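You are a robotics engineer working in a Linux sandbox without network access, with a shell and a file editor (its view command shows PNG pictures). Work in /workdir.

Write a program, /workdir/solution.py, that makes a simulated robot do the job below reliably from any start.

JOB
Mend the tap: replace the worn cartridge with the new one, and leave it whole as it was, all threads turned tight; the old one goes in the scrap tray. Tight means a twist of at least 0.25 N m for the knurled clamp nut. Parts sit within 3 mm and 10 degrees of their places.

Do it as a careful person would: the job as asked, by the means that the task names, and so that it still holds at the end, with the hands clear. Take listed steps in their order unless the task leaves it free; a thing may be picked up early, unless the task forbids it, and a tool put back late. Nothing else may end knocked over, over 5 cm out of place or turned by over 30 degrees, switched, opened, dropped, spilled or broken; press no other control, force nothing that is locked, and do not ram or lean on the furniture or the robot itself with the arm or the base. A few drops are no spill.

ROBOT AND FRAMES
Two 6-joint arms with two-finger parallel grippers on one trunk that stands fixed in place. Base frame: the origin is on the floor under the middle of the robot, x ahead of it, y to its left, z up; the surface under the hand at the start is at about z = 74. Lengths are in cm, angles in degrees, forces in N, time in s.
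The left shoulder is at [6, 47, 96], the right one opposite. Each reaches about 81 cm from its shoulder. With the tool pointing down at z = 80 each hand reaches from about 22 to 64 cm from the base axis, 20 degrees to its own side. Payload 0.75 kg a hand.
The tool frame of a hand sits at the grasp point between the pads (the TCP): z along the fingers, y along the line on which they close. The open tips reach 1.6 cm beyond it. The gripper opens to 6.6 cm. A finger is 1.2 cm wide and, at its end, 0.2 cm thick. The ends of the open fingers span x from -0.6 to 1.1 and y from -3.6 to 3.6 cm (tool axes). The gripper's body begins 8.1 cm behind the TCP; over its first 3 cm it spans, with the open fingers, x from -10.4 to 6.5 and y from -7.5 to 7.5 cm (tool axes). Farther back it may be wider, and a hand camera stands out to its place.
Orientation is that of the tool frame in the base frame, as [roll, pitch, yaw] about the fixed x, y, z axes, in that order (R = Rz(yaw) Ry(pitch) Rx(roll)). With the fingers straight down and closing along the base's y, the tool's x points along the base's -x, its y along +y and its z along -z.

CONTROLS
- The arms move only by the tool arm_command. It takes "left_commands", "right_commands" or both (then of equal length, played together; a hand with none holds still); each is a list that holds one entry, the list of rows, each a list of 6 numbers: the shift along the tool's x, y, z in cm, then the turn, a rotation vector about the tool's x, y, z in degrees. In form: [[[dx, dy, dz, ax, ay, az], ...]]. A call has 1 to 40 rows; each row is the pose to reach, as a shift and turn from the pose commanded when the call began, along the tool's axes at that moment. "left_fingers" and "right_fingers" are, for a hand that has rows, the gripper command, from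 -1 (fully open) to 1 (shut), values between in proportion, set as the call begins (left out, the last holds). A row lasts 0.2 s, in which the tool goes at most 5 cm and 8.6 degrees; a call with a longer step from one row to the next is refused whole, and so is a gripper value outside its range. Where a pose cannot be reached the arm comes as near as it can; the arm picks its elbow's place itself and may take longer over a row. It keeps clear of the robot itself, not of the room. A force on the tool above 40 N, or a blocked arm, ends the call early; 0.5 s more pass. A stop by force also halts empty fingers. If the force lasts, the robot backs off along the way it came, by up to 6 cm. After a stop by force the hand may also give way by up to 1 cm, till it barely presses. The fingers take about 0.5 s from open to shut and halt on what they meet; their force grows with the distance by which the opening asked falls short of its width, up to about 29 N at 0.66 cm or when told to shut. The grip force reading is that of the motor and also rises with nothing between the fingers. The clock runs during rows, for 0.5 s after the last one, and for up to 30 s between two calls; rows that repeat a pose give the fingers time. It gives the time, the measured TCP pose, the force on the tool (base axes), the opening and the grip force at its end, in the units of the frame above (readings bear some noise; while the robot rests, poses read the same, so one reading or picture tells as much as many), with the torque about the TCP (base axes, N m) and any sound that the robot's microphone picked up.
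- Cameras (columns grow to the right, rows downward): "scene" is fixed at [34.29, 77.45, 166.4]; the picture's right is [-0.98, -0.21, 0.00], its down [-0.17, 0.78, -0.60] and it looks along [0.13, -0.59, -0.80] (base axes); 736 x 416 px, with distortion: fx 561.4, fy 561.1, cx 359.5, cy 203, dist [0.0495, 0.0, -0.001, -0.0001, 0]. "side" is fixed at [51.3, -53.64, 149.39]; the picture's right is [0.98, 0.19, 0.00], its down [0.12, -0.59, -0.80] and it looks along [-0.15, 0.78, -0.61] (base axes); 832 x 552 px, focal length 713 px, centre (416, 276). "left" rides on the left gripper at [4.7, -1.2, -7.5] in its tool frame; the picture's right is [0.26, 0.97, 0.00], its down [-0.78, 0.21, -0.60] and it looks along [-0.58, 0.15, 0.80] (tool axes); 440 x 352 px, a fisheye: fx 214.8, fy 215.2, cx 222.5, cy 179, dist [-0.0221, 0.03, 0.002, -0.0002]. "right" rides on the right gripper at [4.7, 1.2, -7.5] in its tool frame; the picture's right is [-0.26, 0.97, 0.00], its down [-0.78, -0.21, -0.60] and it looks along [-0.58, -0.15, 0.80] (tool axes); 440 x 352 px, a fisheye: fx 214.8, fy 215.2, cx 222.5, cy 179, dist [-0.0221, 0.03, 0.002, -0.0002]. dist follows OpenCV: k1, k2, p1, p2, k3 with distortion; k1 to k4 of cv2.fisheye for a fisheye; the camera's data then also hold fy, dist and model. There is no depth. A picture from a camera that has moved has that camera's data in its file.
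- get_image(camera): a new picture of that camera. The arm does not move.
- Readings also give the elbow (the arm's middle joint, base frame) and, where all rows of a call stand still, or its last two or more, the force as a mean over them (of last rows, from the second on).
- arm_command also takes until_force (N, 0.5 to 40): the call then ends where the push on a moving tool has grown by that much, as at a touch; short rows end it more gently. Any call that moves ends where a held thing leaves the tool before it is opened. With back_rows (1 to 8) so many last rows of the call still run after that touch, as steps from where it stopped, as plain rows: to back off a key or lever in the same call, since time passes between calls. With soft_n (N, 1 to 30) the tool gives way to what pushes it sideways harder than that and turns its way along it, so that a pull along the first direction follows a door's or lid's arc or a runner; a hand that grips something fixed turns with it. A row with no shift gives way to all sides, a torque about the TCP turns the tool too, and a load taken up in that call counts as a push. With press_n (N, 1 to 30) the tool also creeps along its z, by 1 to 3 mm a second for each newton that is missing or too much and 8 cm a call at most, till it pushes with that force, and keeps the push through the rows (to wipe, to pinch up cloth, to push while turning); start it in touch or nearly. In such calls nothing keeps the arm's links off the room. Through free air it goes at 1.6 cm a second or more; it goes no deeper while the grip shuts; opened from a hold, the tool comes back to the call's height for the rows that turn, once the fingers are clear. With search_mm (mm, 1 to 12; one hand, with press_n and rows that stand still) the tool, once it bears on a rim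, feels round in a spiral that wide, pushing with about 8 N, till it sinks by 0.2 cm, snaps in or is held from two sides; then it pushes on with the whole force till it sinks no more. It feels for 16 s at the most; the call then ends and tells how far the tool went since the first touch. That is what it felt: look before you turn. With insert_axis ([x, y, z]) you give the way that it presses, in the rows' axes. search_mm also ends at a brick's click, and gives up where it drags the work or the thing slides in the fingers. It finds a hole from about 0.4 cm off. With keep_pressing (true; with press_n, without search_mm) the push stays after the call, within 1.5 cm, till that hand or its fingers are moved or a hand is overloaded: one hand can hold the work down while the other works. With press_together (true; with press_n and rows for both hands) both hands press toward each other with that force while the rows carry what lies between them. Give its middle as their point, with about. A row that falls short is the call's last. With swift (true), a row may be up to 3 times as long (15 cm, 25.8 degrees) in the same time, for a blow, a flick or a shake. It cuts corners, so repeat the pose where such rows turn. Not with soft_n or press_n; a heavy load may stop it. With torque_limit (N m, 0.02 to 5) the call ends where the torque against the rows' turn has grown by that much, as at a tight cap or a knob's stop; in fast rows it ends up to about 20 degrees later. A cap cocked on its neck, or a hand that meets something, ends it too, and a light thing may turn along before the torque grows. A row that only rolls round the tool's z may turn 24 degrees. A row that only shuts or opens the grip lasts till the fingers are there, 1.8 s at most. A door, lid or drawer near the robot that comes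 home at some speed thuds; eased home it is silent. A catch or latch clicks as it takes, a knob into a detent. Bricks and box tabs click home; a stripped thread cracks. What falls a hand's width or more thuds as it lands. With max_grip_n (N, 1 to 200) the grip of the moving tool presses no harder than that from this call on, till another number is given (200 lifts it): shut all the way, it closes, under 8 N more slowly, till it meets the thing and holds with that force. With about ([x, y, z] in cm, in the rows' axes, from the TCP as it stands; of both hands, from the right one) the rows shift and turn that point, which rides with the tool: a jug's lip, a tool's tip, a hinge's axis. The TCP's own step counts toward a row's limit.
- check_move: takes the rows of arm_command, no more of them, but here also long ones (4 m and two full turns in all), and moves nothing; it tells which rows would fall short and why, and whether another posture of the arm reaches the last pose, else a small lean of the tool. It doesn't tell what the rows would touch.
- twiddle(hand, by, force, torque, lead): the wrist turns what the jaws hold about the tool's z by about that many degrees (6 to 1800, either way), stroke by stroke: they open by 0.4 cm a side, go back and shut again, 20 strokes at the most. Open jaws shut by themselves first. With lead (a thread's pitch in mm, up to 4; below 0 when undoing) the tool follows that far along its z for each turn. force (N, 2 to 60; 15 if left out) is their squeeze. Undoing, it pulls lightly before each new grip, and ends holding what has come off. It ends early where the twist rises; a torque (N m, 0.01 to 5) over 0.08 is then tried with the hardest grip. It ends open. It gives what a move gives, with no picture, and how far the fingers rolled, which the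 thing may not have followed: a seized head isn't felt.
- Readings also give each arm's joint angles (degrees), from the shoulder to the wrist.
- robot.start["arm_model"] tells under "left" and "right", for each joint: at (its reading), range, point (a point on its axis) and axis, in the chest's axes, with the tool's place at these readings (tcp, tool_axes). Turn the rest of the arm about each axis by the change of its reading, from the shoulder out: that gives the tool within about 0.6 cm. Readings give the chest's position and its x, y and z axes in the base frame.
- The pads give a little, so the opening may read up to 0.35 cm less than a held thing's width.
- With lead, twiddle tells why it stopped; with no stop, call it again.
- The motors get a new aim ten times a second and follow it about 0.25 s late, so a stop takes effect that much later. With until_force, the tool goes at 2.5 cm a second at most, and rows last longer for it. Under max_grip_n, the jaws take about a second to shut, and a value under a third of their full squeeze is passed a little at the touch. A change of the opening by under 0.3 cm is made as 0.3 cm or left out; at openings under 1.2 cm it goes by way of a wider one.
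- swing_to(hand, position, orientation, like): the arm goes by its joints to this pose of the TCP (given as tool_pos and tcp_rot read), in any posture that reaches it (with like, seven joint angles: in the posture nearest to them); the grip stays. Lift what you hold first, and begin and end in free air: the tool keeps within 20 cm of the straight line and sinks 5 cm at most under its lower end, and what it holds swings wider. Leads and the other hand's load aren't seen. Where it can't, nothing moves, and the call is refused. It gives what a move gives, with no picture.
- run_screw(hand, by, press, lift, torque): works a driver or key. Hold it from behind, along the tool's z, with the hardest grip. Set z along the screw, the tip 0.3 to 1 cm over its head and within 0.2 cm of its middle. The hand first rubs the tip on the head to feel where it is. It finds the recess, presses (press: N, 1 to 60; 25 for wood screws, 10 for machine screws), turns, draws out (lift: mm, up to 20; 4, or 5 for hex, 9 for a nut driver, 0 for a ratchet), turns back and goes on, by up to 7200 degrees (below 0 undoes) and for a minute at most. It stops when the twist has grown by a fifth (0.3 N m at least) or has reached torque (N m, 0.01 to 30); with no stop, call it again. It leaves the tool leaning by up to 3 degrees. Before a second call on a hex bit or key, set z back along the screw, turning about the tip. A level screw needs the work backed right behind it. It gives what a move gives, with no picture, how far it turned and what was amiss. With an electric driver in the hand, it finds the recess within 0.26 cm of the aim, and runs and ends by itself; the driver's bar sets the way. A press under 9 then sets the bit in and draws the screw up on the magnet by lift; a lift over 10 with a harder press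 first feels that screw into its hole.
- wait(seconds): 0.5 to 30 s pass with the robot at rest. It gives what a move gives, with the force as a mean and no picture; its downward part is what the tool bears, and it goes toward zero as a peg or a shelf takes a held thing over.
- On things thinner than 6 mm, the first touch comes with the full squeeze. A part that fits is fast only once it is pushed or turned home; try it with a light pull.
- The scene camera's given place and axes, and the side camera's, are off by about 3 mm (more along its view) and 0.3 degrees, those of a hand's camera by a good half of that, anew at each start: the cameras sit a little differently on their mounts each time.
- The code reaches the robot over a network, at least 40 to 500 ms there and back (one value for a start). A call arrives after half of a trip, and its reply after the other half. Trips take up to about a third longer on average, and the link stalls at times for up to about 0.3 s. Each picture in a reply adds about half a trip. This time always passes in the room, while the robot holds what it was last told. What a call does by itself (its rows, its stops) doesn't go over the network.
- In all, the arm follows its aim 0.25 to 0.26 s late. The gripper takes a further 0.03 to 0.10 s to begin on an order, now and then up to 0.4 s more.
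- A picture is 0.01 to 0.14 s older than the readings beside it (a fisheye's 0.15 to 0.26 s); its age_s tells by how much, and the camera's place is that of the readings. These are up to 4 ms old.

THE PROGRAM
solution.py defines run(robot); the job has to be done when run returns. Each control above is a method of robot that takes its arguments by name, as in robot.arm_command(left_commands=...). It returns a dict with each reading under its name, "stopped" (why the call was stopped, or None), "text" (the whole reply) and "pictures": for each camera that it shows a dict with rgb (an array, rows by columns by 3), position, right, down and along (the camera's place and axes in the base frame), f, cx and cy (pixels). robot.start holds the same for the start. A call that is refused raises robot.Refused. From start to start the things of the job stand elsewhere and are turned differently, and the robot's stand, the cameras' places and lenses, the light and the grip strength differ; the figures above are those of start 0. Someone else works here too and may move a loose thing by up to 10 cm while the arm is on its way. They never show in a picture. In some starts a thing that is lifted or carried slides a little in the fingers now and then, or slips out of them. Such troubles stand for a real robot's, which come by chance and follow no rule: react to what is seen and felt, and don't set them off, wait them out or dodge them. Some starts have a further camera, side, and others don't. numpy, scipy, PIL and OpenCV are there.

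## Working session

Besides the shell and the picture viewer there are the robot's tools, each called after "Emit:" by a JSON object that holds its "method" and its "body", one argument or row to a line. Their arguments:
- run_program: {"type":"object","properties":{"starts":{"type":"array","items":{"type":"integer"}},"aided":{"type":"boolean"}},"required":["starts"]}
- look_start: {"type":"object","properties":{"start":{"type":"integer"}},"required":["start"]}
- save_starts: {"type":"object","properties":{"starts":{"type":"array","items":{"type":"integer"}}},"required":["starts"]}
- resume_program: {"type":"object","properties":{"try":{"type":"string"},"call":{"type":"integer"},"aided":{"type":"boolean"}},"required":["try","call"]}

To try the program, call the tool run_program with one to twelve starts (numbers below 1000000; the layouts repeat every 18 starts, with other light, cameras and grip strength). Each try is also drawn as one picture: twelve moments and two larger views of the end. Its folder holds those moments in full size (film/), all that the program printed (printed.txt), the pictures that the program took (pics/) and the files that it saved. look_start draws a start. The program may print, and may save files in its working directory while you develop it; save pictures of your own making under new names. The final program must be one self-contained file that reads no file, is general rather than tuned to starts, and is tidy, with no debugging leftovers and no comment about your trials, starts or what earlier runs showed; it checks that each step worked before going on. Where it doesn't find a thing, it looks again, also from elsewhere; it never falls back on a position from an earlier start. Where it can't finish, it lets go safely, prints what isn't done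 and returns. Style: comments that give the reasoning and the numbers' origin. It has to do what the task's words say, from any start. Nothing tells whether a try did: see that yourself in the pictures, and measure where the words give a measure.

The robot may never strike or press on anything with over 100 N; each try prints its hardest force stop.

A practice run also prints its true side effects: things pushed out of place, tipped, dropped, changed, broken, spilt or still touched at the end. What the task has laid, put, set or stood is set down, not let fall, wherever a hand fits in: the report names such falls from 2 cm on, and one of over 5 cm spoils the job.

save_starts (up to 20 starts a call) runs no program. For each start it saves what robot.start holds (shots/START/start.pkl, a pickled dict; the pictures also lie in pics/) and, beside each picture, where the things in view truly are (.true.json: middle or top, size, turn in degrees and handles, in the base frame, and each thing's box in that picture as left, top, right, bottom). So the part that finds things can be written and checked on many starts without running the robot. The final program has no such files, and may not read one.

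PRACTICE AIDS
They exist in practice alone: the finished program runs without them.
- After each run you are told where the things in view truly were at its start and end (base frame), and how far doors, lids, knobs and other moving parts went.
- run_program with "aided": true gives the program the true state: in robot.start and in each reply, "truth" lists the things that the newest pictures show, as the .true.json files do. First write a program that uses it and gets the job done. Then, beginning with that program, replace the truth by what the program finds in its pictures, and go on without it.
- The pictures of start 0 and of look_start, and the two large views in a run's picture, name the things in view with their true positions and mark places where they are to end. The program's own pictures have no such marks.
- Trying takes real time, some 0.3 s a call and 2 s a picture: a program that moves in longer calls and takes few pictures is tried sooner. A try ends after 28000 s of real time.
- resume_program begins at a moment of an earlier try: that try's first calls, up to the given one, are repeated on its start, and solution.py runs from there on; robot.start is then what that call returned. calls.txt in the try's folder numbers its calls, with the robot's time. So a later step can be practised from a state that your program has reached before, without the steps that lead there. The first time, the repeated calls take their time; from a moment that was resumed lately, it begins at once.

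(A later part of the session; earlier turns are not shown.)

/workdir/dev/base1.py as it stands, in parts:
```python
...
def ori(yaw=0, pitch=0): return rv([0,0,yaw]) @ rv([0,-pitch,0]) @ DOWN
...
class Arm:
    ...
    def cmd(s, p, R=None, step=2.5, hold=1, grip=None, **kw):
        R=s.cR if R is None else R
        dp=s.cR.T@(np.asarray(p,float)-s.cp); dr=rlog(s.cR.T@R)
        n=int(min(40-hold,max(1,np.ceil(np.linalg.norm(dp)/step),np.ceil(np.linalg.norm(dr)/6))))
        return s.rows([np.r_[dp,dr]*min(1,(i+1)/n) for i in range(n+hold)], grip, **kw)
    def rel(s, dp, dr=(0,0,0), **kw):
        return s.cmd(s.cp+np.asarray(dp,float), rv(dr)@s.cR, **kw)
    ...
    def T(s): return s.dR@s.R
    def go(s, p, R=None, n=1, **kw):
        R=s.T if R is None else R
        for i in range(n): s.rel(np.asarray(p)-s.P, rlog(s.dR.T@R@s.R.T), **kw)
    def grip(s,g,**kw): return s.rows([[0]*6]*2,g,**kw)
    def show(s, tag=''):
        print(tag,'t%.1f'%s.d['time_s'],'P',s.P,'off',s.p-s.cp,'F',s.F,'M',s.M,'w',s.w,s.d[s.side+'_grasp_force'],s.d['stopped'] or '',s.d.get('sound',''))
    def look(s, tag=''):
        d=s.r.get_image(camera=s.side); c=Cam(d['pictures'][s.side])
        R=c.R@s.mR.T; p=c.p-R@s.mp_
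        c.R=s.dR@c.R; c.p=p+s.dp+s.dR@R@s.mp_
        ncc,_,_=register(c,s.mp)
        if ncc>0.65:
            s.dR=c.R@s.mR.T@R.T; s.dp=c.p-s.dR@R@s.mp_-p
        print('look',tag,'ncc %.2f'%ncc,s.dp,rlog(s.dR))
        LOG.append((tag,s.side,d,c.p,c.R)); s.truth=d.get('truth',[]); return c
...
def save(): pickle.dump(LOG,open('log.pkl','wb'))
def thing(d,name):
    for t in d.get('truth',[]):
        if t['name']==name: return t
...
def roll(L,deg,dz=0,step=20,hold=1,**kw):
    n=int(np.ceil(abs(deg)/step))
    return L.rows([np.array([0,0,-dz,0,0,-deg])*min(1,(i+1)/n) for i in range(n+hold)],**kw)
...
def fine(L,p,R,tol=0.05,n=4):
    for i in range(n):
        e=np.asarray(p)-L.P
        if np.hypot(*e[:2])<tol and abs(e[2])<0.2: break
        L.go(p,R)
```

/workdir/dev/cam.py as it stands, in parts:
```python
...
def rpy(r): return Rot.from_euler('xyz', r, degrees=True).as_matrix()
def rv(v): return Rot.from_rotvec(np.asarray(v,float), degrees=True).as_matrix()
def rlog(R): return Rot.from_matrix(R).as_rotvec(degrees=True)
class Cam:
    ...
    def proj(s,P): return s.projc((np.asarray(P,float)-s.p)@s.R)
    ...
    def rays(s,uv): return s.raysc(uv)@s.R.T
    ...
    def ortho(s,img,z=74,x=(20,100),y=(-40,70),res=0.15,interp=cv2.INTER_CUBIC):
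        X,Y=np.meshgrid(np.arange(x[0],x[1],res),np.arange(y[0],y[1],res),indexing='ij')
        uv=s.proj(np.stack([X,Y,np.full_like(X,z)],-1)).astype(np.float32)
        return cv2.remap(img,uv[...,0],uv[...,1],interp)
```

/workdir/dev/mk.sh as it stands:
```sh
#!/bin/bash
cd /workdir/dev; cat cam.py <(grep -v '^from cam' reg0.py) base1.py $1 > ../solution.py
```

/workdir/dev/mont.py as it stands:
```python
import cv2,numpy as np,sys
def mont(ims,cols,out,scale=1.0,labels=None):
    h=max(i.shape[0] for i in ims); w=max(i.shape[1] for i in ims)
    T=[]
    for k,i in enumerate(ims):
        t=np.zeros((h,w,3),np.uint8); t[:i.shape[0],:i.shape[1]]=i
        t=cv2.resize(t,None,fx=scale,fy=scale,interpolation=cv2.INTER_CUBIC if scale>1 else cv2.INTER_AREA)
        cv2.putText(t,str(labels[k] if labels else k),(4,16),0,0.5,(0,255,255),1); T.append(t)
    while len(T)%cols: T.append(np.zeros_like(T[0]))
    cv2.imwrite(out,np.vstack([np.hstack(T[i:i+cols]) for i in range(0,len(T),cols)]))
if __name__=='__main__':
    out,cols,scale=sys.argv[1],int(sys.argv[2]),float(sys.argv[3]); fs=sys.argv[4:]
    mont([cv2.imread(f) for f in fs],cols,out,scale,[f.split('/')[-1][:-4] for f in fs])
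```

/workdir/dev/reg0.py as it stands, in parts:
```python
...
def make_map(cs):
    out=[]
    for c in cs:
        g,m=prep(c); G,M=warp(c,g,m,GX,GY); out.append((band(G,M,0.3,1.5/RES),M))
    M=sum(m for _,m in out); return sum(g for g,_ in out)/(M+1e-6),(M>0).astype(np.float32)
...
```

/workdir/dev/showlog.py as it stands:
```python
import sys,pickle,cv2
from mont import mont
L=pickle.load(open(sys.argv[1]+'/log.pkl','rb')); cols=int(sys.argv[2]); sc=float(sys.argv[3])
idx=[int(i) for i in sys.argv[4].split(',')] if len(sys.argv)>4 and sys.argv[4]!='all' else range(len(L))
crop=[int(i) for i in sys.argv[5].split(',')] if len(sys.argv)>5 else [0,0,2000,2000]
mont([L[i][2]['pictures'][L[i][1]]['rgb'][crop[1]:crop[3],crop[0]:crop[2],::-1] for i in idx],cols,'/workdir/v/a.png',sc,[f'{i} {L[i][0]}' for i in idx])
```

```bash
cd /workdir/dev; cat > t3.py <<'EOF'
from reg0 import *; from mont import mont
from scipy.optimize import least_squares
ims=[]
for s in (1,4,15):
    d0=pickle.load(open(f'../shots/{s}/start.pkl','rb'))
    c=Cam(d0['pictures']['left']); p=np.array(d0['left_tool_pos']); R=rpy(d0['left_tcp_rot']); mp_=R.T@(c.p-p); mR=R.T@c.R
    L=pickle.load(open(f'../runs/005_start{s}/log.pkl','rb'))
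    V=[]
    for tag,_,d,cp,cR in L[2:12]:
        c=Cam(d['pictures']['left']); R=c.R@mR.T; V.append((c.p-R@mp_,R,cp,cR))
    def res(x):
        E=rv(x[3:6]); out=[]
        for p,R,cp,cR in V:
            out+=[V[0][0]+E@(p-V[0][0])+x[:3]+E@R@(mp_+[x[6],x[7],0])-cp, 0.3*rlog(E@R@rv([x[8],x[9],0])@mR@cR.T)]
        return np.concatenate(out)
    r=least_squares(res,np.zeros(10)); print(s,mp_,r.x,res(r.x).reshape(-1,6).std(0), c.fx,c.cx,c.cy,c.k)
    for k in (11,13,15):
        im=L[k][2]['pictures']['left']['rgb'][90:190,130:310,::-1]; ims.append(im)
print(mR)
mont(ims,3,'../v/a.png',3)
EOF
python3 t3.py
```

```text
1 [ 4.73 -1.31 -7.48] [ 0.58  0.77  0.45 -0.53  1.43 -1.76 -0.03  0.1   0.13 -0.14] [0.04 0.03 0.03 0.02 0.01 0.02] 214.8 222.5 179.0 [-0.02  0.03  0.   -0.  ]
4 [ 4.68 -1.27 -7.54] [-0.8  -0.67  0.19 -3.15 -1.09  0.51  0.03  0.04  0.12  0.01] [0.03 0.03 0.03 0.01 0.01 0.02] 214.8 222.5 179.0 [-0.02  0.03  0.   -0.  ]
15 [ 4.7  -1.28 -7.53] [-0.08  0.02 -0.44  4.57 -2.59  0.2  -0.19  0.23  0.01 -0.05] [0.05 0.07 0.04 0.02 0.02 0.02] 214.8 222.5 179.0 [-0.02  0.03  0.   -0.  ]
[[ 0.26 -0.78 -0.58]
 [ 0.97  0.21  0.15]
 [-0.   -0.6   0.8 ]]
```

View /workdir/v/a.png

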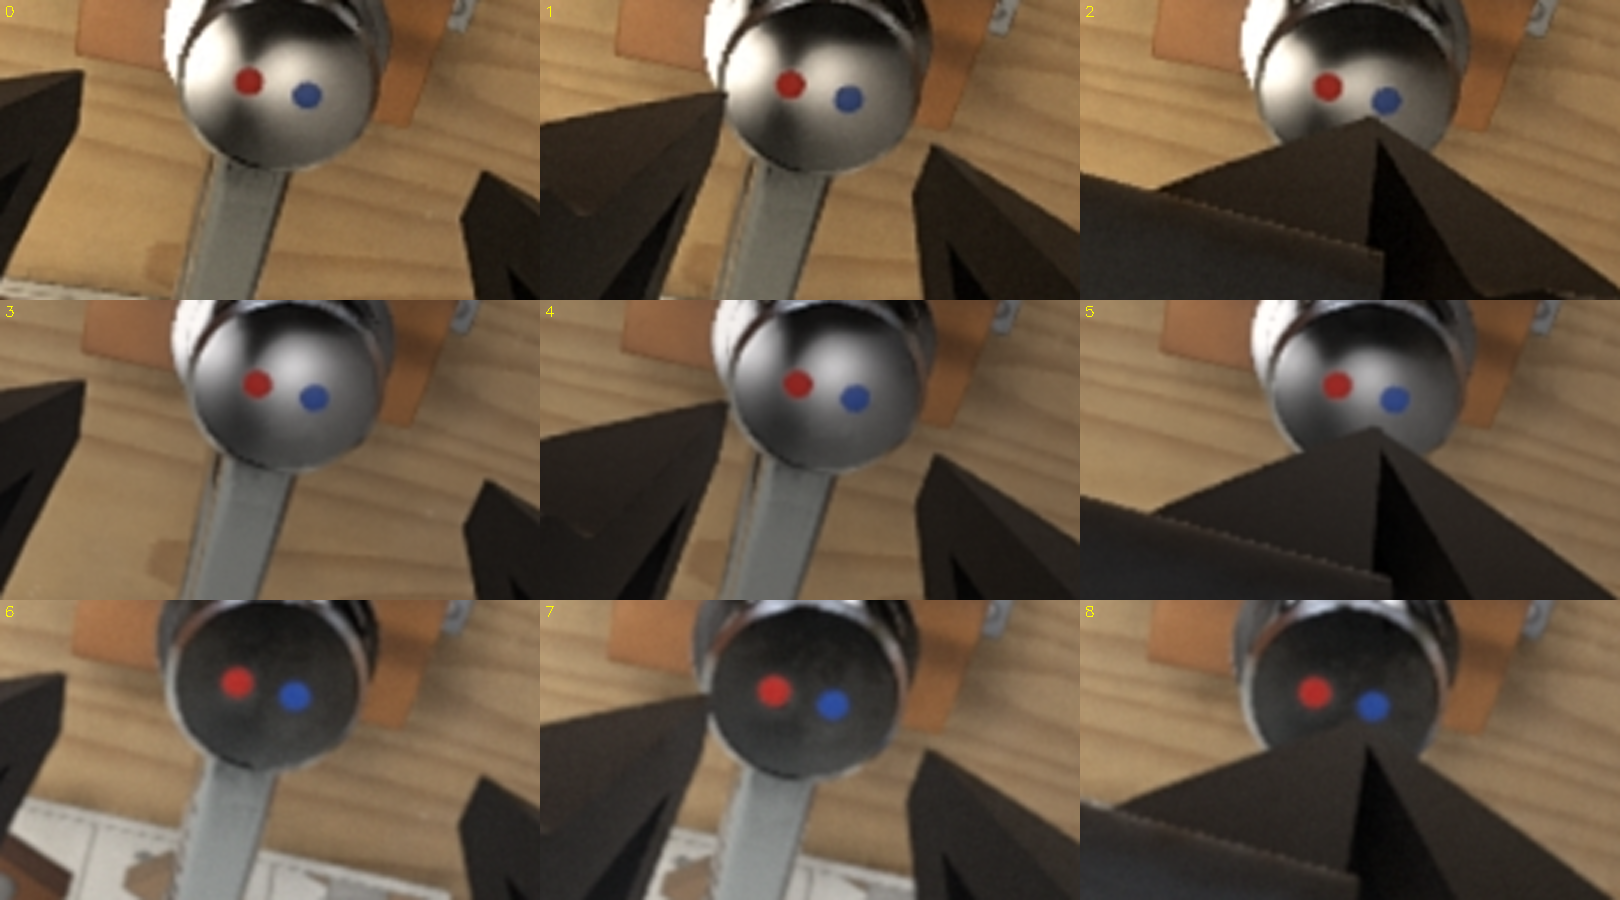

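```bash
cd /workdir/dev; cat > t4.py <<'EOF'
from cam import *; from mont import mont
from scipy.optimize import least_squares
from scipy.ndimage import map_coordinates, gaussian_filter1d
MOUNT={}
def nominal(side):
    P=[];Rs=[]
    for s in range(18):
        d0=pickle.load(open(f'../shots/{s}/start.pkl','rb'))
        c=Cam(d0['pictures'][side]); p=np.array(d0[side+'_tool_pos']); R=rpy(d0[side+'_tcp_rot']); P.append(R.T@(c.p-p)); Rs.append(R.T@c.R)
    print(side,np.mean(P,0),np.std(P,0)); Rm=Rot.from_matrix(Rs).mean(); print(np.round(Rm.as_matrix().T,4).tolist(),(Rm.inv()*Rot.from_matrix(Rs)).as_rotvec(degrees=True).std(0))
    return np.mean(P,0),Rm.as_matrix()
def pts(M):
    out=[];tan=[];sg=[]
    for sy in(-1,1):
        V=M*[1,sy,1]
        for k,(a,b) in enumerate(((0,1),(1,2),(2,3))):
            for t in np.linspace(.15,.85,8): out.append(V[a]+t*(V[b]-V[a])); tan.append((V[b]-V[a])*-sy)
    return np.array(out),np.array(tan)
def edges(c,g,P,T,rng):
    uv=c.proj(P); t=c.proj(P+T*1e-3)-uv; t/=np.linalg.norm(t,axis=1,keepdims=True); n=np.c_[t[:,1],-t[:,0]]
    s=np.arange(-rng,rng+.01,.25); X=uv[:,None]+s[None,:,None]*n[:,None]
    pr=map_coordinates(g,[X[...,1],X[...,0]],order=1); gr=gaussian_filter1d(pr,3,axis=1,order=1)
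    k=gr.argmax(1); return uv+s[k,None]*n,n,gr.max(1)
data=[]
for side in('left','right'):
    mp,mR=nominal(side)
    for s in range(18):
        c=Cam(pickle.load(open(f'../shots/{s}/start.pkl','rb'))['pictures'][side]); c.p=mp.copy(); c.R=mR; data.append((c,mp,c.rgb.astype(float).mean(2),side,s))
c=data[4][0]
def back(uv,y): d=c.rays(np.array(uv,float)); return c.p+d*(y-c.p[1])/d[1]
print(back([158.3,116.7],-3.3),back([156.5,134.5],-3.3),back([133,185],-3.3),back([292,150],3.3),back([284.5,166],3.3),back([288,188],3.3))
M=np.array([[1.0,4.1,0],[.6,3.3,1.6],[-.3,3.3,1.6],[-1.3,3.3,-.3]])
M[1]=back([158.3,116.7],-3.3)*[1,-1,1]; M[2]=back([156.5,134.5],-3.3)*[1,-1,1]; M[3]=back([133,185],-3.3)*[1,-1,1]; M[0]=back([130,122.5],-4.1)*[1,-1,1]; M0=M.copy()
off=np.zeros((len(data),3))
for it in range(6):
    P,T=pts(M); E=[]
    for i,(c,mp,g,_,_) in enumerate(data):
        c.p=mp+off[i]; E.append(edges(c,g,P,T,[9,6,4,3,3,3][it]))
    def res(x):
        M=x[:12].reshape(4,3); P,_=pts(M); o=x[12:].reshape(-1,3); out=[(M-M0).ravel()*.3,o.mean(0)*100,[(M[1,1]-3.3)*100]]
        for i,(c,mp,g,_,_) in enumerate(data):
            c.p=mp+o[i]; out.append(((c.proj(P)-E[i][0])*E[i][1]).sum(1))
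        return np.concatenate(out)
    r=least_squares(res,np.r_[M.ravel(),off.ravel()],loss='cauchy',f_scale=.5,max_nfev=15); M=r.x[:12].reshape(4,3); off=r.x[12:].reshape(-1,3)
    print(np.median(np.abs(r.fun)))
print(np.round(M,3)); print(off.std(0)); print(off[[0,1,4,15]]); print(np.abs(off).max(0))
EOF
python3 t4.py
```

```text
left [ 4.73 -1.27 -7.52] [0.04 0.04 0.03]
[[0.256, 0.9667, -0.0003], [-0.7757, 0.2053, -0.5968], [-0.5768, 0.153, 0.8024]] [0.07 0.05 0.06]
right [ 4.71  1.23 -7.47] [0.05 0.04 0.02]
[[-0.256, 0.9667, -0.0003], [-0.7759, -0.2056, -0.5965], [-0.5766, -0.1525, 0.8026]] [0.06 0.05 0.07]
[ 0.83 -3.3   1.67] [-0.16 -3.3   1.77] [-0.64 -3.3  -1.62] [0.87 3.3  1.46] [-0.1   3.3   1.44] [-0.46  3.3   0.08]
0.1902953500336863
0.11678041036897058
0.05317317936314171
0.046695545376128966
0.06936011598365593
0.08403109533348645
[[ 1.04  4.32  0.38]
 [ 0.91  3.3   1.65]
 [-0.09  3.27  1.58]
 [-0.85  3.5  -0.51]]
[0.16 0.13 0.2 ]
[[ 0.07  0.26 -0.01]
 [-0.09  0.06 -0.06]
 [ 0.02 -0.01  0.05]
 [-0.15  0.24  0.34]]
[0.33 0.41 0.4 ]
```

```bash
cd /workdir/dev; cat >> base1.py <<'EOF'
from scipy.optimize import least_squares
from scipy.ndimage import map_coordinates, gaussian_filter1d
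FING=np.array([[1.04,4.32,.38],[.91,3.3,1.65],[-.09,3.27,1.58],[-.85,3.5,-.51]])
def calib(L,pic):
    P=[];T=[]
    for sy in(-1,1):
        V=FING*[1,sy,1]
        for a in range(3):
            for t in np.linspace(.15,.85,8): P.append(V[a]+t*(V[a+1]-V[a])); T.append((V[a+1]-V[a])*-sy)
    P=np.array(P);T=np.array(T); c=Cam(pic); c.R=L.mR; c.p=L.mp_.copy(); g=c.rgb.astype(float).mean(2)
    for rng in(10,5,3):
        uv=c.proj(P); t=c.proj(P+T*1e-3)-uv; t/=np.linalg.norm(t,axis=1,keepdims=True); n=np.c_[t[:,1],-t[:,0]]
        s=np.arange(-rng,rng+.01,.25); X=uv[:,None]+s[None,:,None]*n[:,None]
        gr=gaussian_filter1d(map_coordinates(g,[X[...,1],X[...,0]],order=1),3,axis=1,order=1); E=uv+s[gr.argmax(1),None]*n
        def res(x): c.p=x; return ((c.proj(P)-E)*n).sum(1)
        c.p=least_squares(res,c.p,loss='cauchy',f_scale=.5).x
    L.mt=c.p.copy(); print('mount',L.mt-L.mp_)
def std(robot,s=0):
    d0=pickle.load(open(f'/workdir/shots/{s}/start.pkl','rb'))
    mp=make_map([Cam(d0['pictures']['scene'])])
    L=Arm(robot,'left',mp,d0); L.dp=np.array([-.37,-.75,.2]); L.dR=rv([2.7,-1,.7]); calib(L,d0['pictures']['left']); return L
def brief(L,*names):
    for t in L.truth:
        if any(n in t['name'] for n in names): print('    ',t['name'],t.get('centre'),t['size'],t['yaw'],t.get('tilt'),t.get('foot_top_z'))
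EOF
sed -i 's/c.p=p+s.dp+s.dR@R@s.mp_/c.p=p+s.dp+s.dR@R@s.mt/; s/s.dp=c.p-s.dR@R@s.mp_-p/s.dp=c.p-s.dR@R@s.mt-p/' base1.py
cat > e6.py <<'EOF'
def run(robot):
  try:
    L=std(robot); tap=np.array([48.61,24.27,0])
    L.look('y')
    L.go(tap+[0,0,89.5],ori(-150)); fine(L,tap+[0,0,88.4],ori(-150)); L.look('pre'); L.show()
    for i in range(5):
        L.grip(1); L.show('grip')
        for k in range(3):
            roll(L,90); L.truth=robot.get_image(camera='left')['truth']; brief(L,'nut')
        L.show('rolled'); z0=L.P[2]; c0=L.cp.copy()
        L.rel([0,0,L.p[2]-L.cp[2]+2.2],step=.5); L.show('pull')
        if L.P[2]>z0+.3: break
        L.cmd(c0); L.grip(-1); roll(L,-270)
        z=thing({'truth':L.truth},'knurled clamp nut')['centre'][2]
        fine(L,tap+[0,0,z+1.1],ori(-150)); L.show('back')
    L.go(tap+[0,0,96],step=1); L.look('nut up'); brief(L,'nut','worn','ring','washer')
    roll(L,-120)
    spot=np.array([40,42,0])
    L.go(spot+[0,0,96],ori()); L.go(spot+[0,0,79],ori()); L.look('nut low'); brief(L,'nut')
    L.go(spot+[0,0,74.5],ori(),until_force=4,step=0.4); L.show('down')
    L.grip(-1); L.rel([0,0,6]); L.look('nut left'); brief(L,'nut')
    L.go(spot+[0,0,96],ori()); L.go(tap+[-7,0,92],ori()); L.look('stem');L.go(tap+[0,0,94],ori()); L.look('stem');L.go(tap+[0,0,90],ori()); L.look('stem'); brief(L,'')
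  finally: save()
EOF
./mk.sh e6.py; tail -3 ../runs/006_start0/calls.txt
```

```text
100 153.6 s arm_command
101 154.9 s arm_command
102 156.2 s arm_command
```

Emit:
{"method": "resume_program", "body": {
  "try": "006_start0",
  "call": 102,
  "aided": true
}}

```text
start 0: the program ran to its end; ended at 206 s after 32 calls; force stops 0; side effects: none; picture: runs/007_start0/film.png
truly, at the start (base frame, cm): new cartridge middle [35.6, -4.1, 77.6], turned 40.0 degrees; chrome shroud middle [49.0, 25.0, 87.0], turned -90.0 degrees; tap lever middle [52.6, 25.0, 90.2], turned -90.0 degrees; mixer scrap top [37.2, 12.4, 74.4], turned -74.0 degrees; scrap tray middle [37.2, 12.4, 75.2], turned -74.0 degrees
truly, at the end (base frame, cm): new cartridge middle [35.6, -4.1, 77.6], turned 40.0 degrees; pressure ring middle [49.0, 25.0, 87.1], turned -89.0 degrees; knurled clamp nut middle [40.7, 42.5, 75.3], turned -48.0 degrees; chrome shroud middle [48.3, 46.2, 75.9], turned -91.0 degrees; tap lever middle [51.9, 46.1, 79.0], turned -92.0 degrees; worn cartridge middle [48.8, 25.0, 87.0], turned -90.0 degrees; mixer scrap top [37.2, 12.4, 74.4], turned -74.0 degrees; scrap tray middle [37.2, 12.4, 75.2], turned -74.0 degrees; leaflet middle [80.3, 29.8, 87.3], turned -99.0 degrees
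mount [0.05 0.2  0.  ]
look y ncc 0.89 [-0.29 -0.84  0.16] [ 2.82 -0.72  0.66]
look pre ncc 0.88 [-0.31 -0.86  0.17] [ 2.77 -0.71  0.69]
 t163.7 P [48.53 24.35 88.56] off [ 0.2  -0.33  1.25] F [-2.3  1.7  0.4] M [-0.01  0.   -0.02] w 6.6 0.0  
grip t166.0 P [48.61 24.15 88.53] off [ 0.28 -0.53  1.22] F [ 3.3 -1.8  3.5] M [ 0.34  0.45 -0.05] w 4.85 29.1  
     knurled clamp nut [49.0, 25.0, 87.4] [4.9, 4.9, 2.6] -108.0 0 [86.0, 88.7]
     knurled clamp nut [49.0, 25.0, 87.4] [4.9, 4.9, 2.6] -18.0 1 [86.0, 88.7]
     knurled clamp nut [49.0, 25.0, 87.4] [4.9, 4.9, 2.6] 72.0 1 [86.0, 88.7]
rolled t173.3 P [48.6  24.19 88.58] off [ 0.27 -0.49  1.27] F [ 0.4 -0.3  3.2] M [ 0.14  0.11 -0.08] w 4.85 29.3  
pull t176.4 P [48.25 24.33 90.31] off [-0.08 -0.35 -0.47] F [ 2.5 -1.8 -4.3] M [-0.11 -0.14 -0.01] w 4.85 28.9  
look nut up ncc 0.87 [-0.38 -0.91  0.26] [ 3.18 -1.03  1.49]
     pressure ring [49.0, 25.0, 87.1] [3.7, 3.7, 1.0] -89.0 1 [86.6, 87.7]
     knurled clamp nut [49.0, 25.1, 94.9] [4.9, 4.9, 2.6] 73.0 1 [93.5, 96.3]
     worn cartridge [48.8, 25.0, 87.0] [3.5, 3.8, 7.3] -90.0 1 [83.3, 90.7]
look nut low ncc 0.76 [-0.57 -0.62  0.12] [ 2.13  0.08 -0.54]
     knurled clamp nut [40.8, 42.8, 78.7] [4.9, 4.9, 2.6] -49.0 1 [77.3, 80.1]
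down t191.0 P [40.23 42.03 76.32] off [0. 0. 0.] F [-0.2 -0.8 -0.1] M [-0.1  -0.16  0.02] w 4.85 29.5 stopped in row 11 (left hand): the force on the tool changed by as much as was asked; the commanded pose now lies on the row's line, as far along as the tool got 
look nut left ncc 0.79 [-0.54 -0.55  0.15] [ 2.34 -0.01 -0.44]
     knurled clamp nut [40.7, 42.5, 75.3] [4.9, 4.9, 2.6] -48.0 0 [74.0, 76.6]
look stem ncc 0.82 [-0.36 -0.68  0.28] [ 2.45 -1.21  0.62]
look stem ncc 0.78 [-0.35 -0.71  0.28] [ 2.77 -1.07  1.14]
look stem ncc 0.73 [-0.39 -0.73  0.19] [ 2.72 -1.04  0.83]
     new cartridge [35.6, -4.1, 77.6] [3.5, 3.8, 7.3] 40.0 0 [74.0, 81.3]
     pressure ring [49.0, 25.0, 87.1] [3.7, 3.7, 1.0] -89.0 1 [86.6, 87.7]
     knurled clamp nut [40.7, 42.5, 75.3] [4.9, 4.9, 2.6] -48.0 0 [74.0, 76.6]
     chrome shroud [48.3, 46.2, 75.9] [5.5, 5.5, 3.8] -91.0 0 [74.0, 77.7]
     tap lever [51.9, 46.1, 79.0] [4.2, 11.3, 2.6] -92.0 0 [77.7, 80.4]
     worn cartridge [48.8, 25.0, 87.0] [3.5, 3.8, 7.3] -90.0 1 [83.3, 90.7]
     mixer scrap None [11.4, 9.4] -74.0 None None
     scrap tray [37.2, 12.4, 75.2] [12.0, 10.0, 2.5] -74.0 0 [74.0, 76.5]
     leaflet [80.3, 29.8, 87.3] [42.0, 19.3, 26.5] -99.0 0 [74.0, 100.5]
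```

```bash
cd /workdir; python3 dev/showlog.py runs/007_start0 3 2.2 2,3,4,5,6,7 100,10,340,250; tail -2 runs/007_start0/calls.txt
```

```text
133 205.1 s arm_command
134 205.6 s get_image
```

View /workdir/v/a.png

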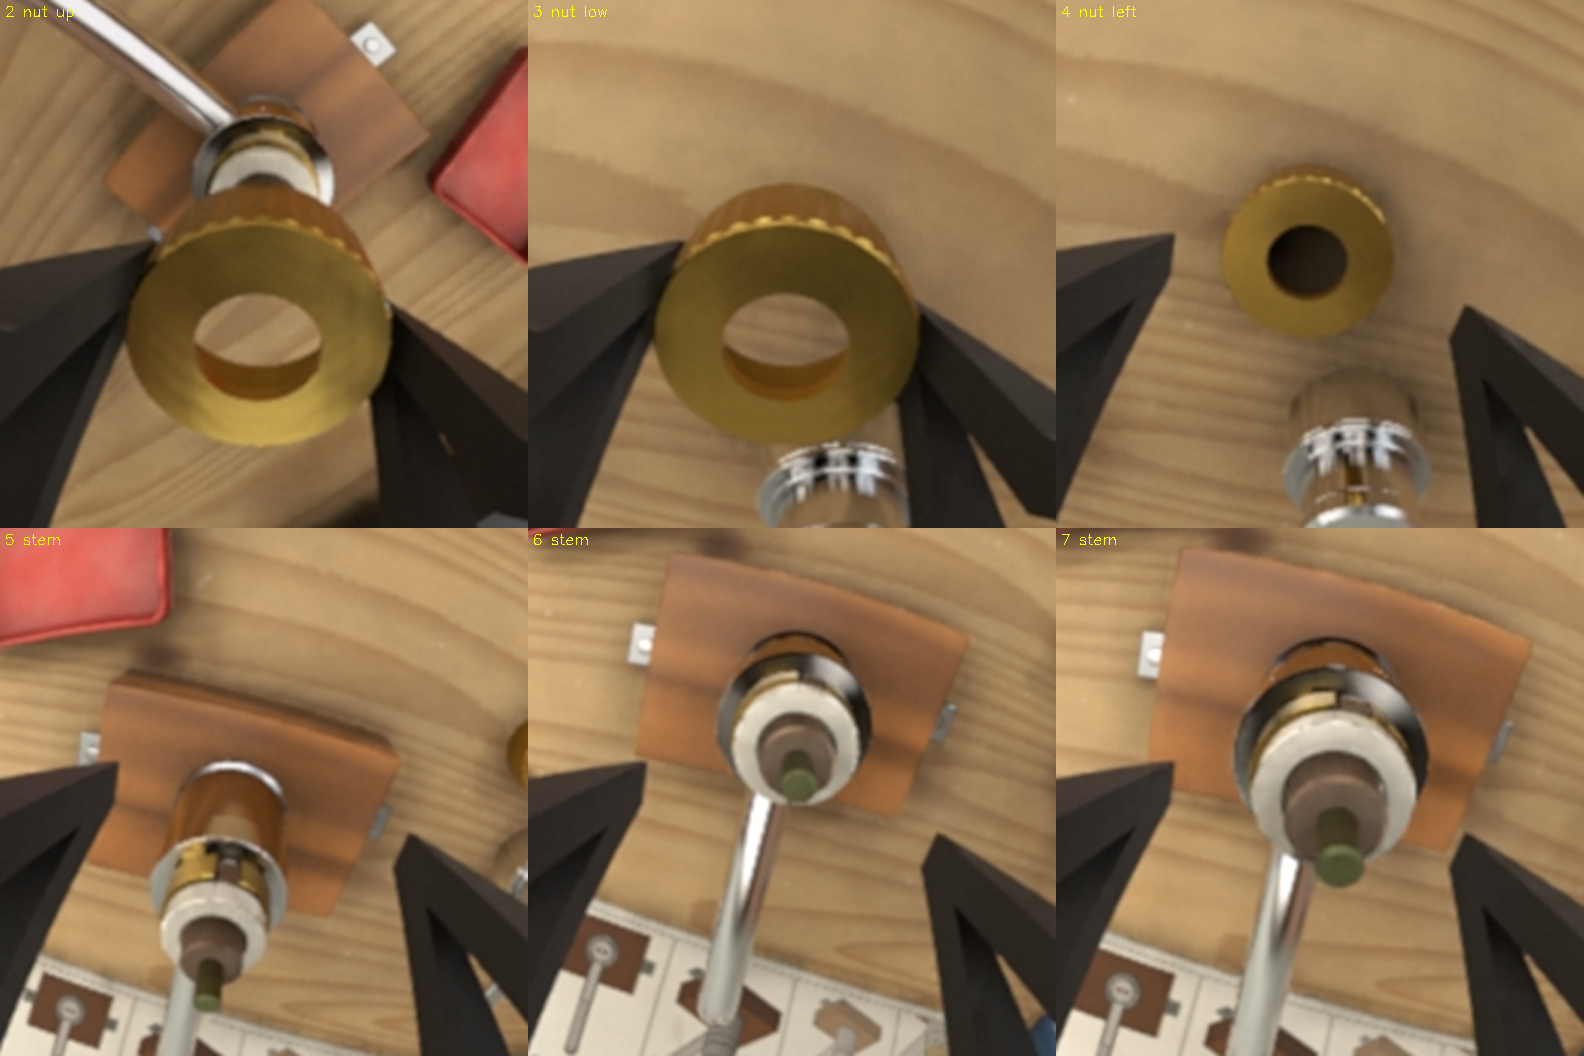

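```bash
cd /workdir/dev; cat > e7.py <<'EOF'
def run(robot):
  try:
    L=std(robot); tap=np.array([48.61,24.27,0])
    L.look('y')
    L.go(tap+[0.2,0,89.2],ori()); fine(L,tap+[0.2,0,88.4],ori()); L.look('pre'); L.show()
    L.grip(1,max_grip_n=15); L.show('grip'); L.look('ring grip'); brief(L,'ring','worn')
    L.go(tap+[0.2,0,91.5],step=.5); L.show(); L.go(tap+[0.2,0,95],step=1); L.look('ring up'); brief(L,'worn','ring')
    spot=np.array([33,34,0])
    L.go(spot+[0,0,95],ori()); L.go(spot+[0,0,78],ori()); L.look('ring low'); brief(L,'ring')
    L.go(spot+[0,0,74.5],ori(),until_force=4,step=0.4); L.show('down')
    L.grip(-1); L.rel([0,0,6]); L.look('ring left'); brief(L,'ring')
    L.go(spot+[0,0,95],ori()); L.go(tap+[-7,0,92],ori()); L.look('stem');L.go(tap+[0,0,94],ori()); L.look('stem');L.go(tap+[0,0,90],ori()); L.look('stem')
    fine(L,tap+[0.1,0,88.6],ori()); L.grip(1,max_grip_n=200); L.show('grip'); L.look('cart grip'); brief(L,'worn')
    for i in range(6): L.rel([0,0,.7],step=.4); L.show('pull')
    L.go(tap+[0,0,96],step=1); L.look('cart up'); brief(L,'worn')
    spot=np.array([37,25,0])
    L.go(spot+[0,0,96],ori()); L.go(spot+[0,0,82],ori()); L.look('cart low'); brief(L,'worn')
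    L.go(spot+[0,0,77],ori(),until_force=4,step=0.4); L.show('down')
    L.grip(-1); L.rel([0,0,6]); L.look('cart left'); brief(L,'worn')
    L.go(spot+[-6,0,83],ori()); L.look('cart side')
    L.go(spot+[0,0,93],ori());L.go(tap+[-6,0,88],ori()); L.look('seat');L.go(tap+[0,0,89],ori()); L.look('seat');L.go(tap+[4.5,0,91],ori()); L.look('seat');L.go(tap+[0,0,92],ori()); roll(L,-170); L.look('seat'); roll(L,170)
    n=np.array([35.2,-4.8,0]); L.go(n+[0,5,92],ori()); L.go(n+[-1,2,84],ori(-45));L.look('new'); L.go(n+[0,0.5,83],ori(-130));L.look('new'); brief(L,'new')
  finally: save()
EOF
./mk.sh e7.py
```

```text
(no output)
```

Emit:
{"method": "resume_program", "body": {
  "try": "007_start0",
  "call": 133,
  "aided": true
}}

```text
start 0: the program ran to its end; ended at 303 s after 63 calls; force stops 0; side effects: none; picture: runs/008_start0/film.png
truly, at the start (base frame, cm): new cartridge middle [35.6, -4.1, 77.6], turned 40.0 degrees; chrome shroud middle [49.0, 25.0, 87.0], turned -90.0 degrees; tap lever middle [52.6, 25.0, 90.2], turned -90.0 degrees; mixer scrap top [37.2, 12.4, 74.4], turned -74.0 degrees; scrap tray middle [37.2, 12.4, 75.2], turned -74.0 degrees
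truly, at the end (base frame, cm): new cartridge middle [35.6, -4.1, 77.6], turned 40.0 degrees; pressure ring middle [33.1, 34.9, 74.5], turned -92.0 degrees; knurled clamp nut middle [40.7, 42.5, 75.3], turned -48.0 degrees; chrome shroud middle [48.3, 46.2, 75.9], turned -91.0 degrees; tap lever middle [51.9, 46.1, 79.0], turned -92.0 degrees; worn cartridge middle [37.3, 25.9, 77.6], turned -91.0 degrees; mixer scrap top [37.2, 12.4, 74.4], turned -74.0 degrees; scrap tray middle [37.2, 12.4, 75.2], turned -74.0 degrees
anded pose now lies on the row's line, as far along as the tool got 
look ring left ncc 0.65 [-0.68 -0.79  0.15] [ 1.62 -0.32 -0.92]
     pressure ring [33.1, 34.9, 74.5] [3.7, 3.7, 1.0] -92.0 0 [74.0, 75.0]
look stem ncc 0.72 [-0.37 -0.68  0.28] [ 2.49 -1.19  0.61]
look stem ncc 0.76 [-0.35 -0.73  0.28] [ 2.78 -1.1   1.16]
look stem ncc 0.71 [-0.37 -0.73  0.23] [ 2.7  -1.02  0.84]
grip t250.0 P [48.77 24.25 88.63] off [-0.16 -0.16 -0.22] F [ 2.4 -0.8  5.4] M [ 0.22  0.14 -0.02] w 2.08 28.7  
look cart grip ncc 0.77 [-0.4  -0.83  0.19] [ 2.76 -1.    0.73]
     worn cartridge [48.9, 25.0, 87.0] [3.5, 3.8, 7.3] -90.0 0 [83.3, 90.6]
pull t252.3 P [48.72 24.16 88.61] off [-0.18 -0.15 -0.9 ] F [ 2.  -0.6 -6.6] M [-0.15 -0.32  0.02] w 2.08 28.9  
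pull t253.8 P [48.63 24.17 88.84] off [-0.27 -0.14 -1.37] F [  2.5  -1.6 -11.7] M [-0.12 -0.3   0.03] w 2.08 28.9  
pull t255.3 P [48.63 24.15 89.21] off [-0.27 -0.16 -1.7 ] F [  2.4  -1.4 -11.8] M [-0.13 -0.34  0.02] w 2.08 29.5  
pull t256.8 P [48.59 24.15 89.52] off [-0.31 -0.16 -2.09] F [  5.9  -3.5 -12.8] M [-0.16 -0.38  0.03] w 2.08 29.1  
pull t258.2 P [48.57 24.14 90.02] off [-0.33 -0.17 -2.29] F [  5.5  -3.3 -10.9] M [-0.18 -0.27  0.04] w 2.08 28.9  
pull t259.7 P [48.5  24.17 91.49] off [-0.4  -0.14 -1.52] F [ 1.1 -0.2 -3.5] M [-0.11 -0.08  0.02] w 2.08 29.2  
look cart up ncc 0.83 [-0.31 -0.73  0.25] [ 2.9  -1.01  1.35]
     worn cartridge [49.0, 25.1, 94.3] [3.5, 3.8, 7.3] -90.0 3 [90.5, 98.0]
look cart low ncc 0.65 [-0.55 -0.73  0.17] [ 2.04 -0.92 -0.32]
     worn cartridge [37.1, 25.8, 81.3] [3.5, 3.8, 7.3] -92.0 6 [77.4, 85.1]
down t271.1 P [36.85 25.24 79.32] off [0. 0. 0.] F [-1.   1.3  0.3] M [-0.06 -0.07  0.06] w 2.08 28.8 stopped in row 11 (left hand): the force on the tool changed by as much as was asked; the commanded pose now lies on the row's line, as far along as the tool got 
look cart left ncc 0.63 [-0.55 -0.73  0.17] [ 2.04 -0.92 -0.32]
     worn cartridge [37.3, 25.9, 77.6] [3.5, 3.8, 7.3] -91.0 0 [74.0, 81.3]
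look cart side ncc 0.54 [-0.55 -0.73  0.17] [ 2.04 -0.92 -0.32]
look seat ncc 0.73 [-0.41 -0.71  0.24] [ 2.48 -1.13  0.38]
look seat ncc 0.70 [-0.38 -0.76  0.2 ] [ 2.69 -0.99  0.73]
look seat ncc 0.69 [-0.36 -0.75  0.21] [ 2.86 -0.94  1.21]
look seat ncc 0.78 [-0.27 -0.88  0.2 ] [ 3.   -0.86  0.96]
look new ncc 0.86 [-0.48 -1.11  0.32] [ 1.78 -2.16  1.45]
look new ncc 0.86 [-0.48 -1.1   0.31] [ 1.78 -2.16  1.46]
     new cartridge [35.6, -4.1, 77.6] [3.5, 3.8, 7.3] 40.0 0 [74.0, 81.3]
```

```bash
cd /workdir; head -12 runs/008_start0/printed.txt | cut -c1-150; python3 dev/showlog.py runs/008_start0 4 2 2,3,5,6,8,9,10,12,13,14,15,16,17,18,19,7 110,10,330,240; tail -2 runs/008_start0/calls.txt
```

```text
mount [0.05 0.2  0.  ]
look y ncc 0.73 [-0.39 -0.73  0.21] [ 2.73 -1.05  0.85]
look pre ncc 0.70 [-0.43 -0.83  0.21] [ 2.7  -0.98  0.62]
 t210.2 P [48.77 24.12 88.31] off [-0.05 -0.13 -0.17] F [ 1.8 -1.   1. ] M [ 0.07  0.07 -0.02] w 6.55 0.0  
grip t213.5 P [48.76 24.17 88.22] off [-0.06 -0.08 -0.26] F [ 1.8 -1.8  3.7] M [ 0.21  0.1  -0.01] w 4.05 13.4  
look ring grip ncc 0.71 [-0.4  -0.77  0.21] [ 2.72 -0.97  0.68]
     pressure ring [49.0, 25.0, 87.1] [3.7, 3.7, 1.0] -89.0 1 [86.6, 87.7]
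     worn cartridge [48.8, 25.0, 87.0] [3.5, 3.8, 7.3] -90.0 1 [83.3, 90.7]
 t216.9 P [48.4  24.25 89.99] off [-0.47 -0.1  -1.77] F [ 2.4 -1.6 -2.8] M [-0.05 -0.12  0.01] w 3.67 12.6  
look ring up ncc 0.83 [-0.34 -0.71  0.27] [ 2.95 -1.09  1.3 ]
     pressure ring [49.5, 25.2, 93.7] [3.7, 3.7, 1.0] -90.0 1 [93.2, 94.3]
     worn cartridge [48.8, 25.0, 87.0] [3.5, 3.8, 7.3] -90.0 1 [83.3, 90.7]
195 302.6 s arm_command
196 302.9 s get_image
```

View /workdir/v/a.png

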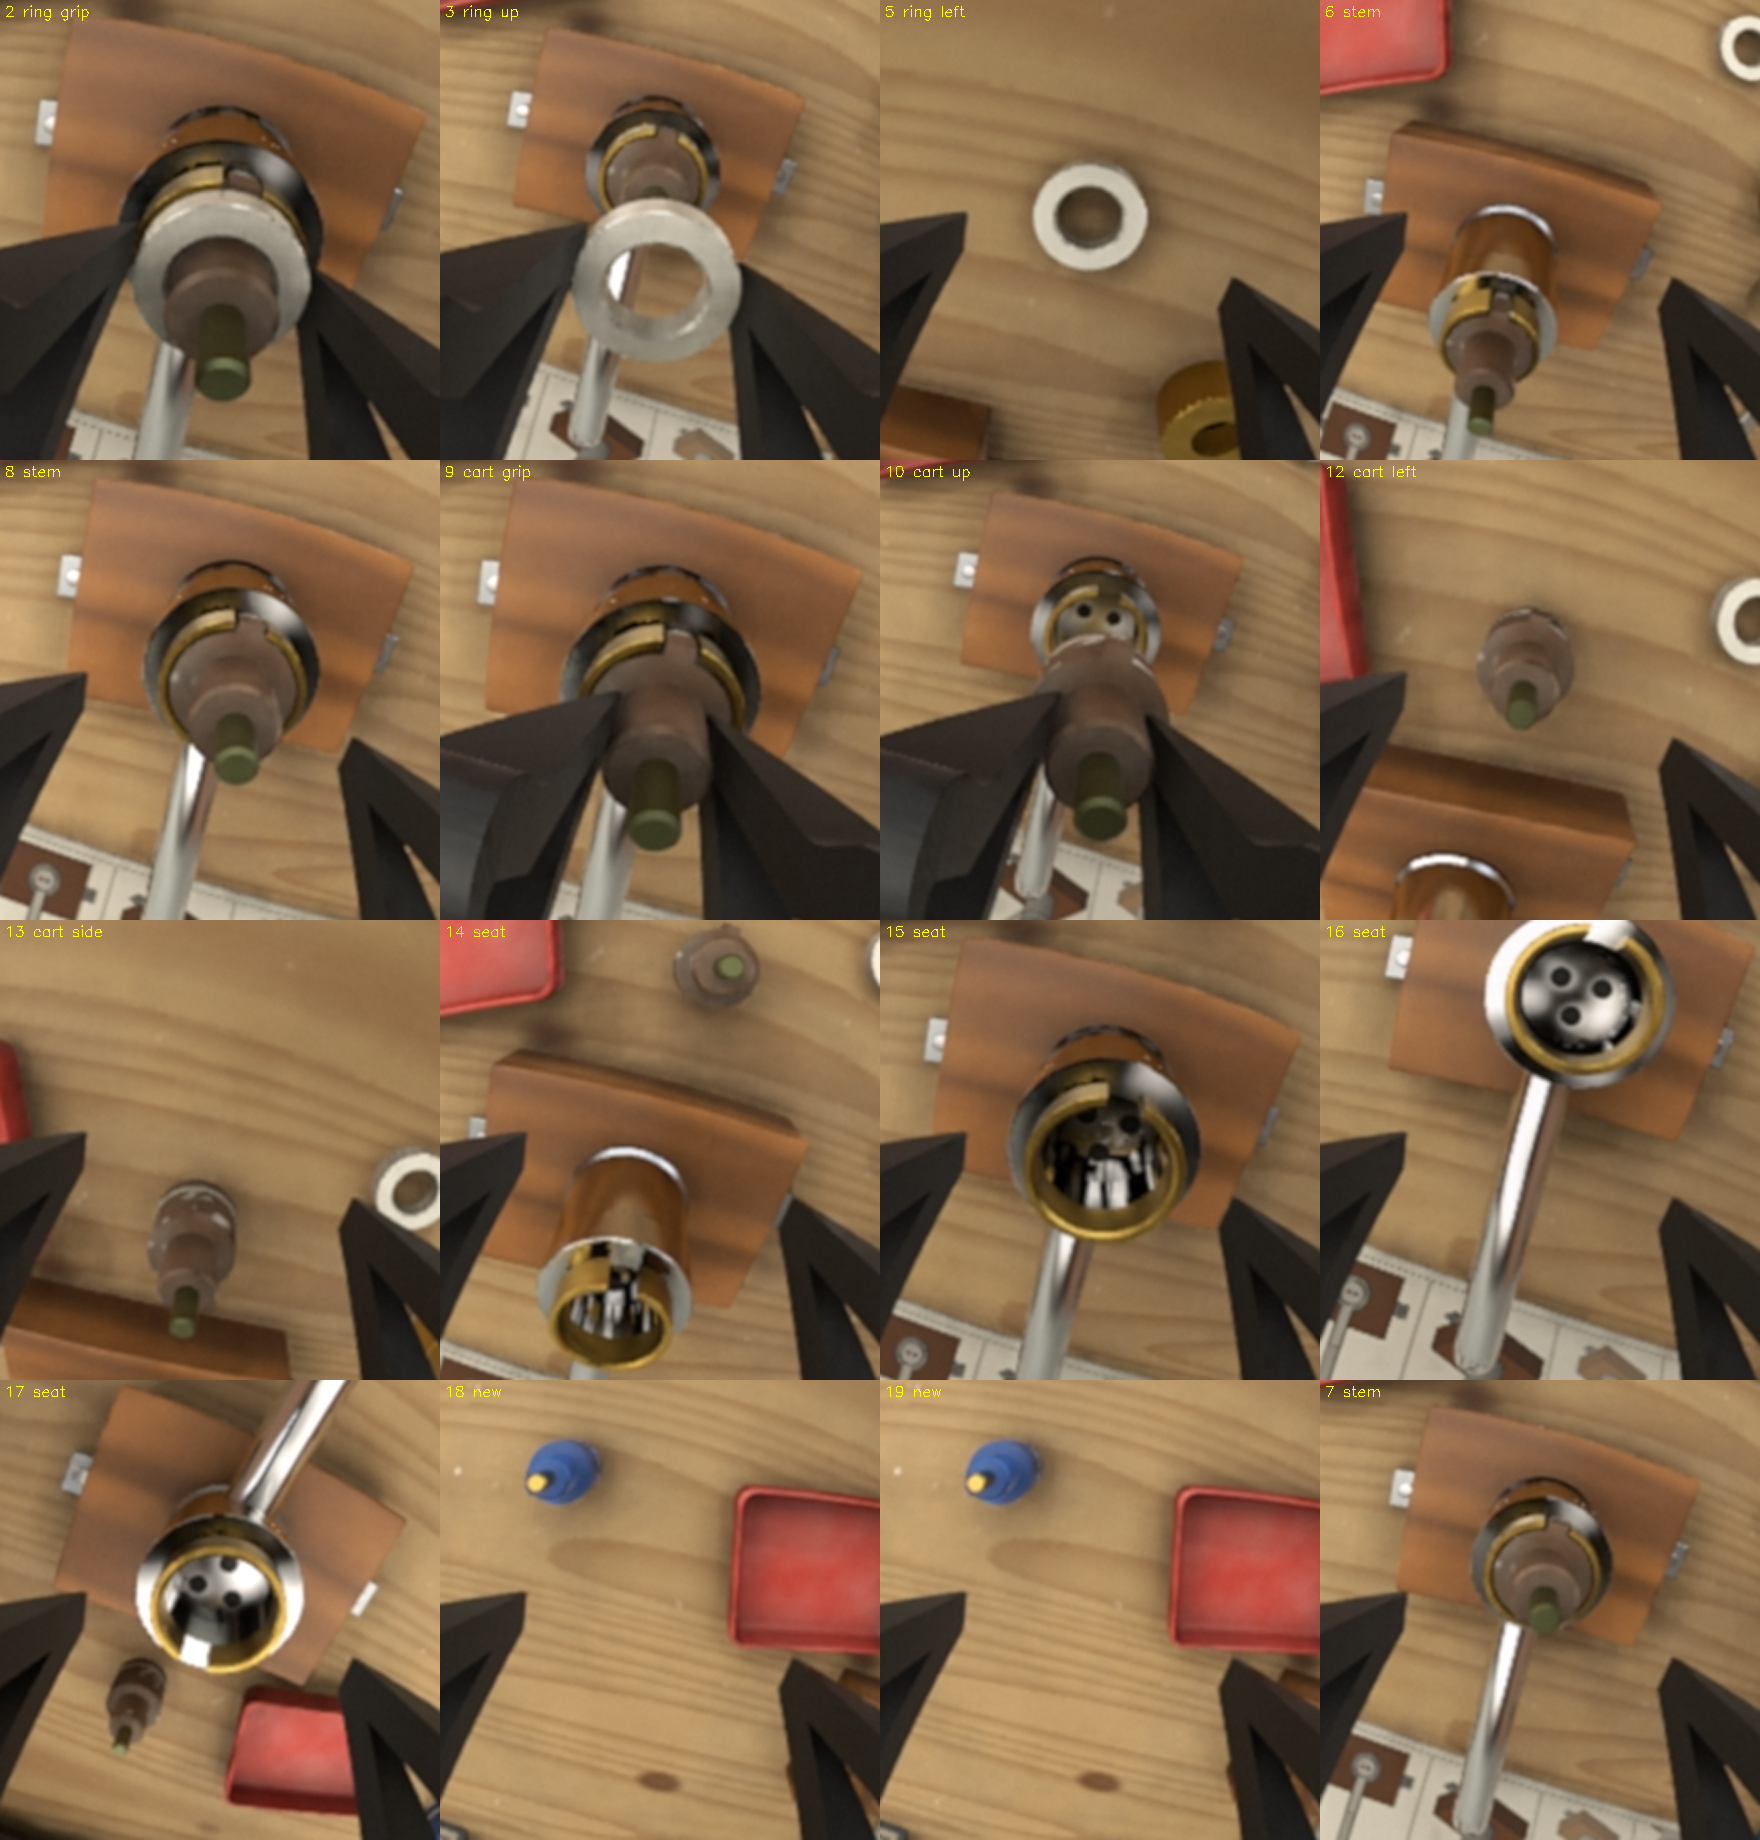

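```bash
cd /workdir
cd dev; cat > t5.py <<'EOF'
from cam import *; from mont import mont
def view(run,i):
    tag,cam,d,p,R=pickle.load(open(f'../runs/{run}/log.pkl','rb'))[i]; c=Cam(d['pictures'][cam]); c.p=p; c.R=R; return c
def orth(c,ctr,z,half=3.2,res=0.016):
    im=c.ortho(c.rgb[...,::-1].copy(),z,(ctr[0]-half,ctr[0]+half),(ctr[1]-half,ctr[1]+half),res); n=im.shape[0]
    for r in np.arange(-3,3.01,.5):
        k=int(n/2+r/res); l=8 if r%1 else 16
        cv2.line(im,(k,n//2-l//2),(k,n//2+l//2),(0,255,0),1); cv2.line(im,(n//2-l//2,k),(n//2+l//2,k),(0,255,0),1)
    return im
if __name__=='__main__':
  t=(48.61,24.27); ims=[];lab=[]
  for run,i,z in [('008_start0',15,86.5),('008_start0',16,86.5),('008_start0',17,86.5),('008_start0',14,86.5),('008_start0',8,86.6),('008_start0',8,88.8),('008_start0',6,88.8),('008_start0',8,90.6),('007_start0',7,87.6),('003_start0',10,88.1),('003_start0',2,91.5),('008_start0',15,85.1)]:
    ims.append(orth(view(run,i),t,z)); lab.append(f'{i} z{z}')
  mont(ims,4,'../v/a.png',1,lab)
EOF
python3 t5.py
```

```text
(no output)
```

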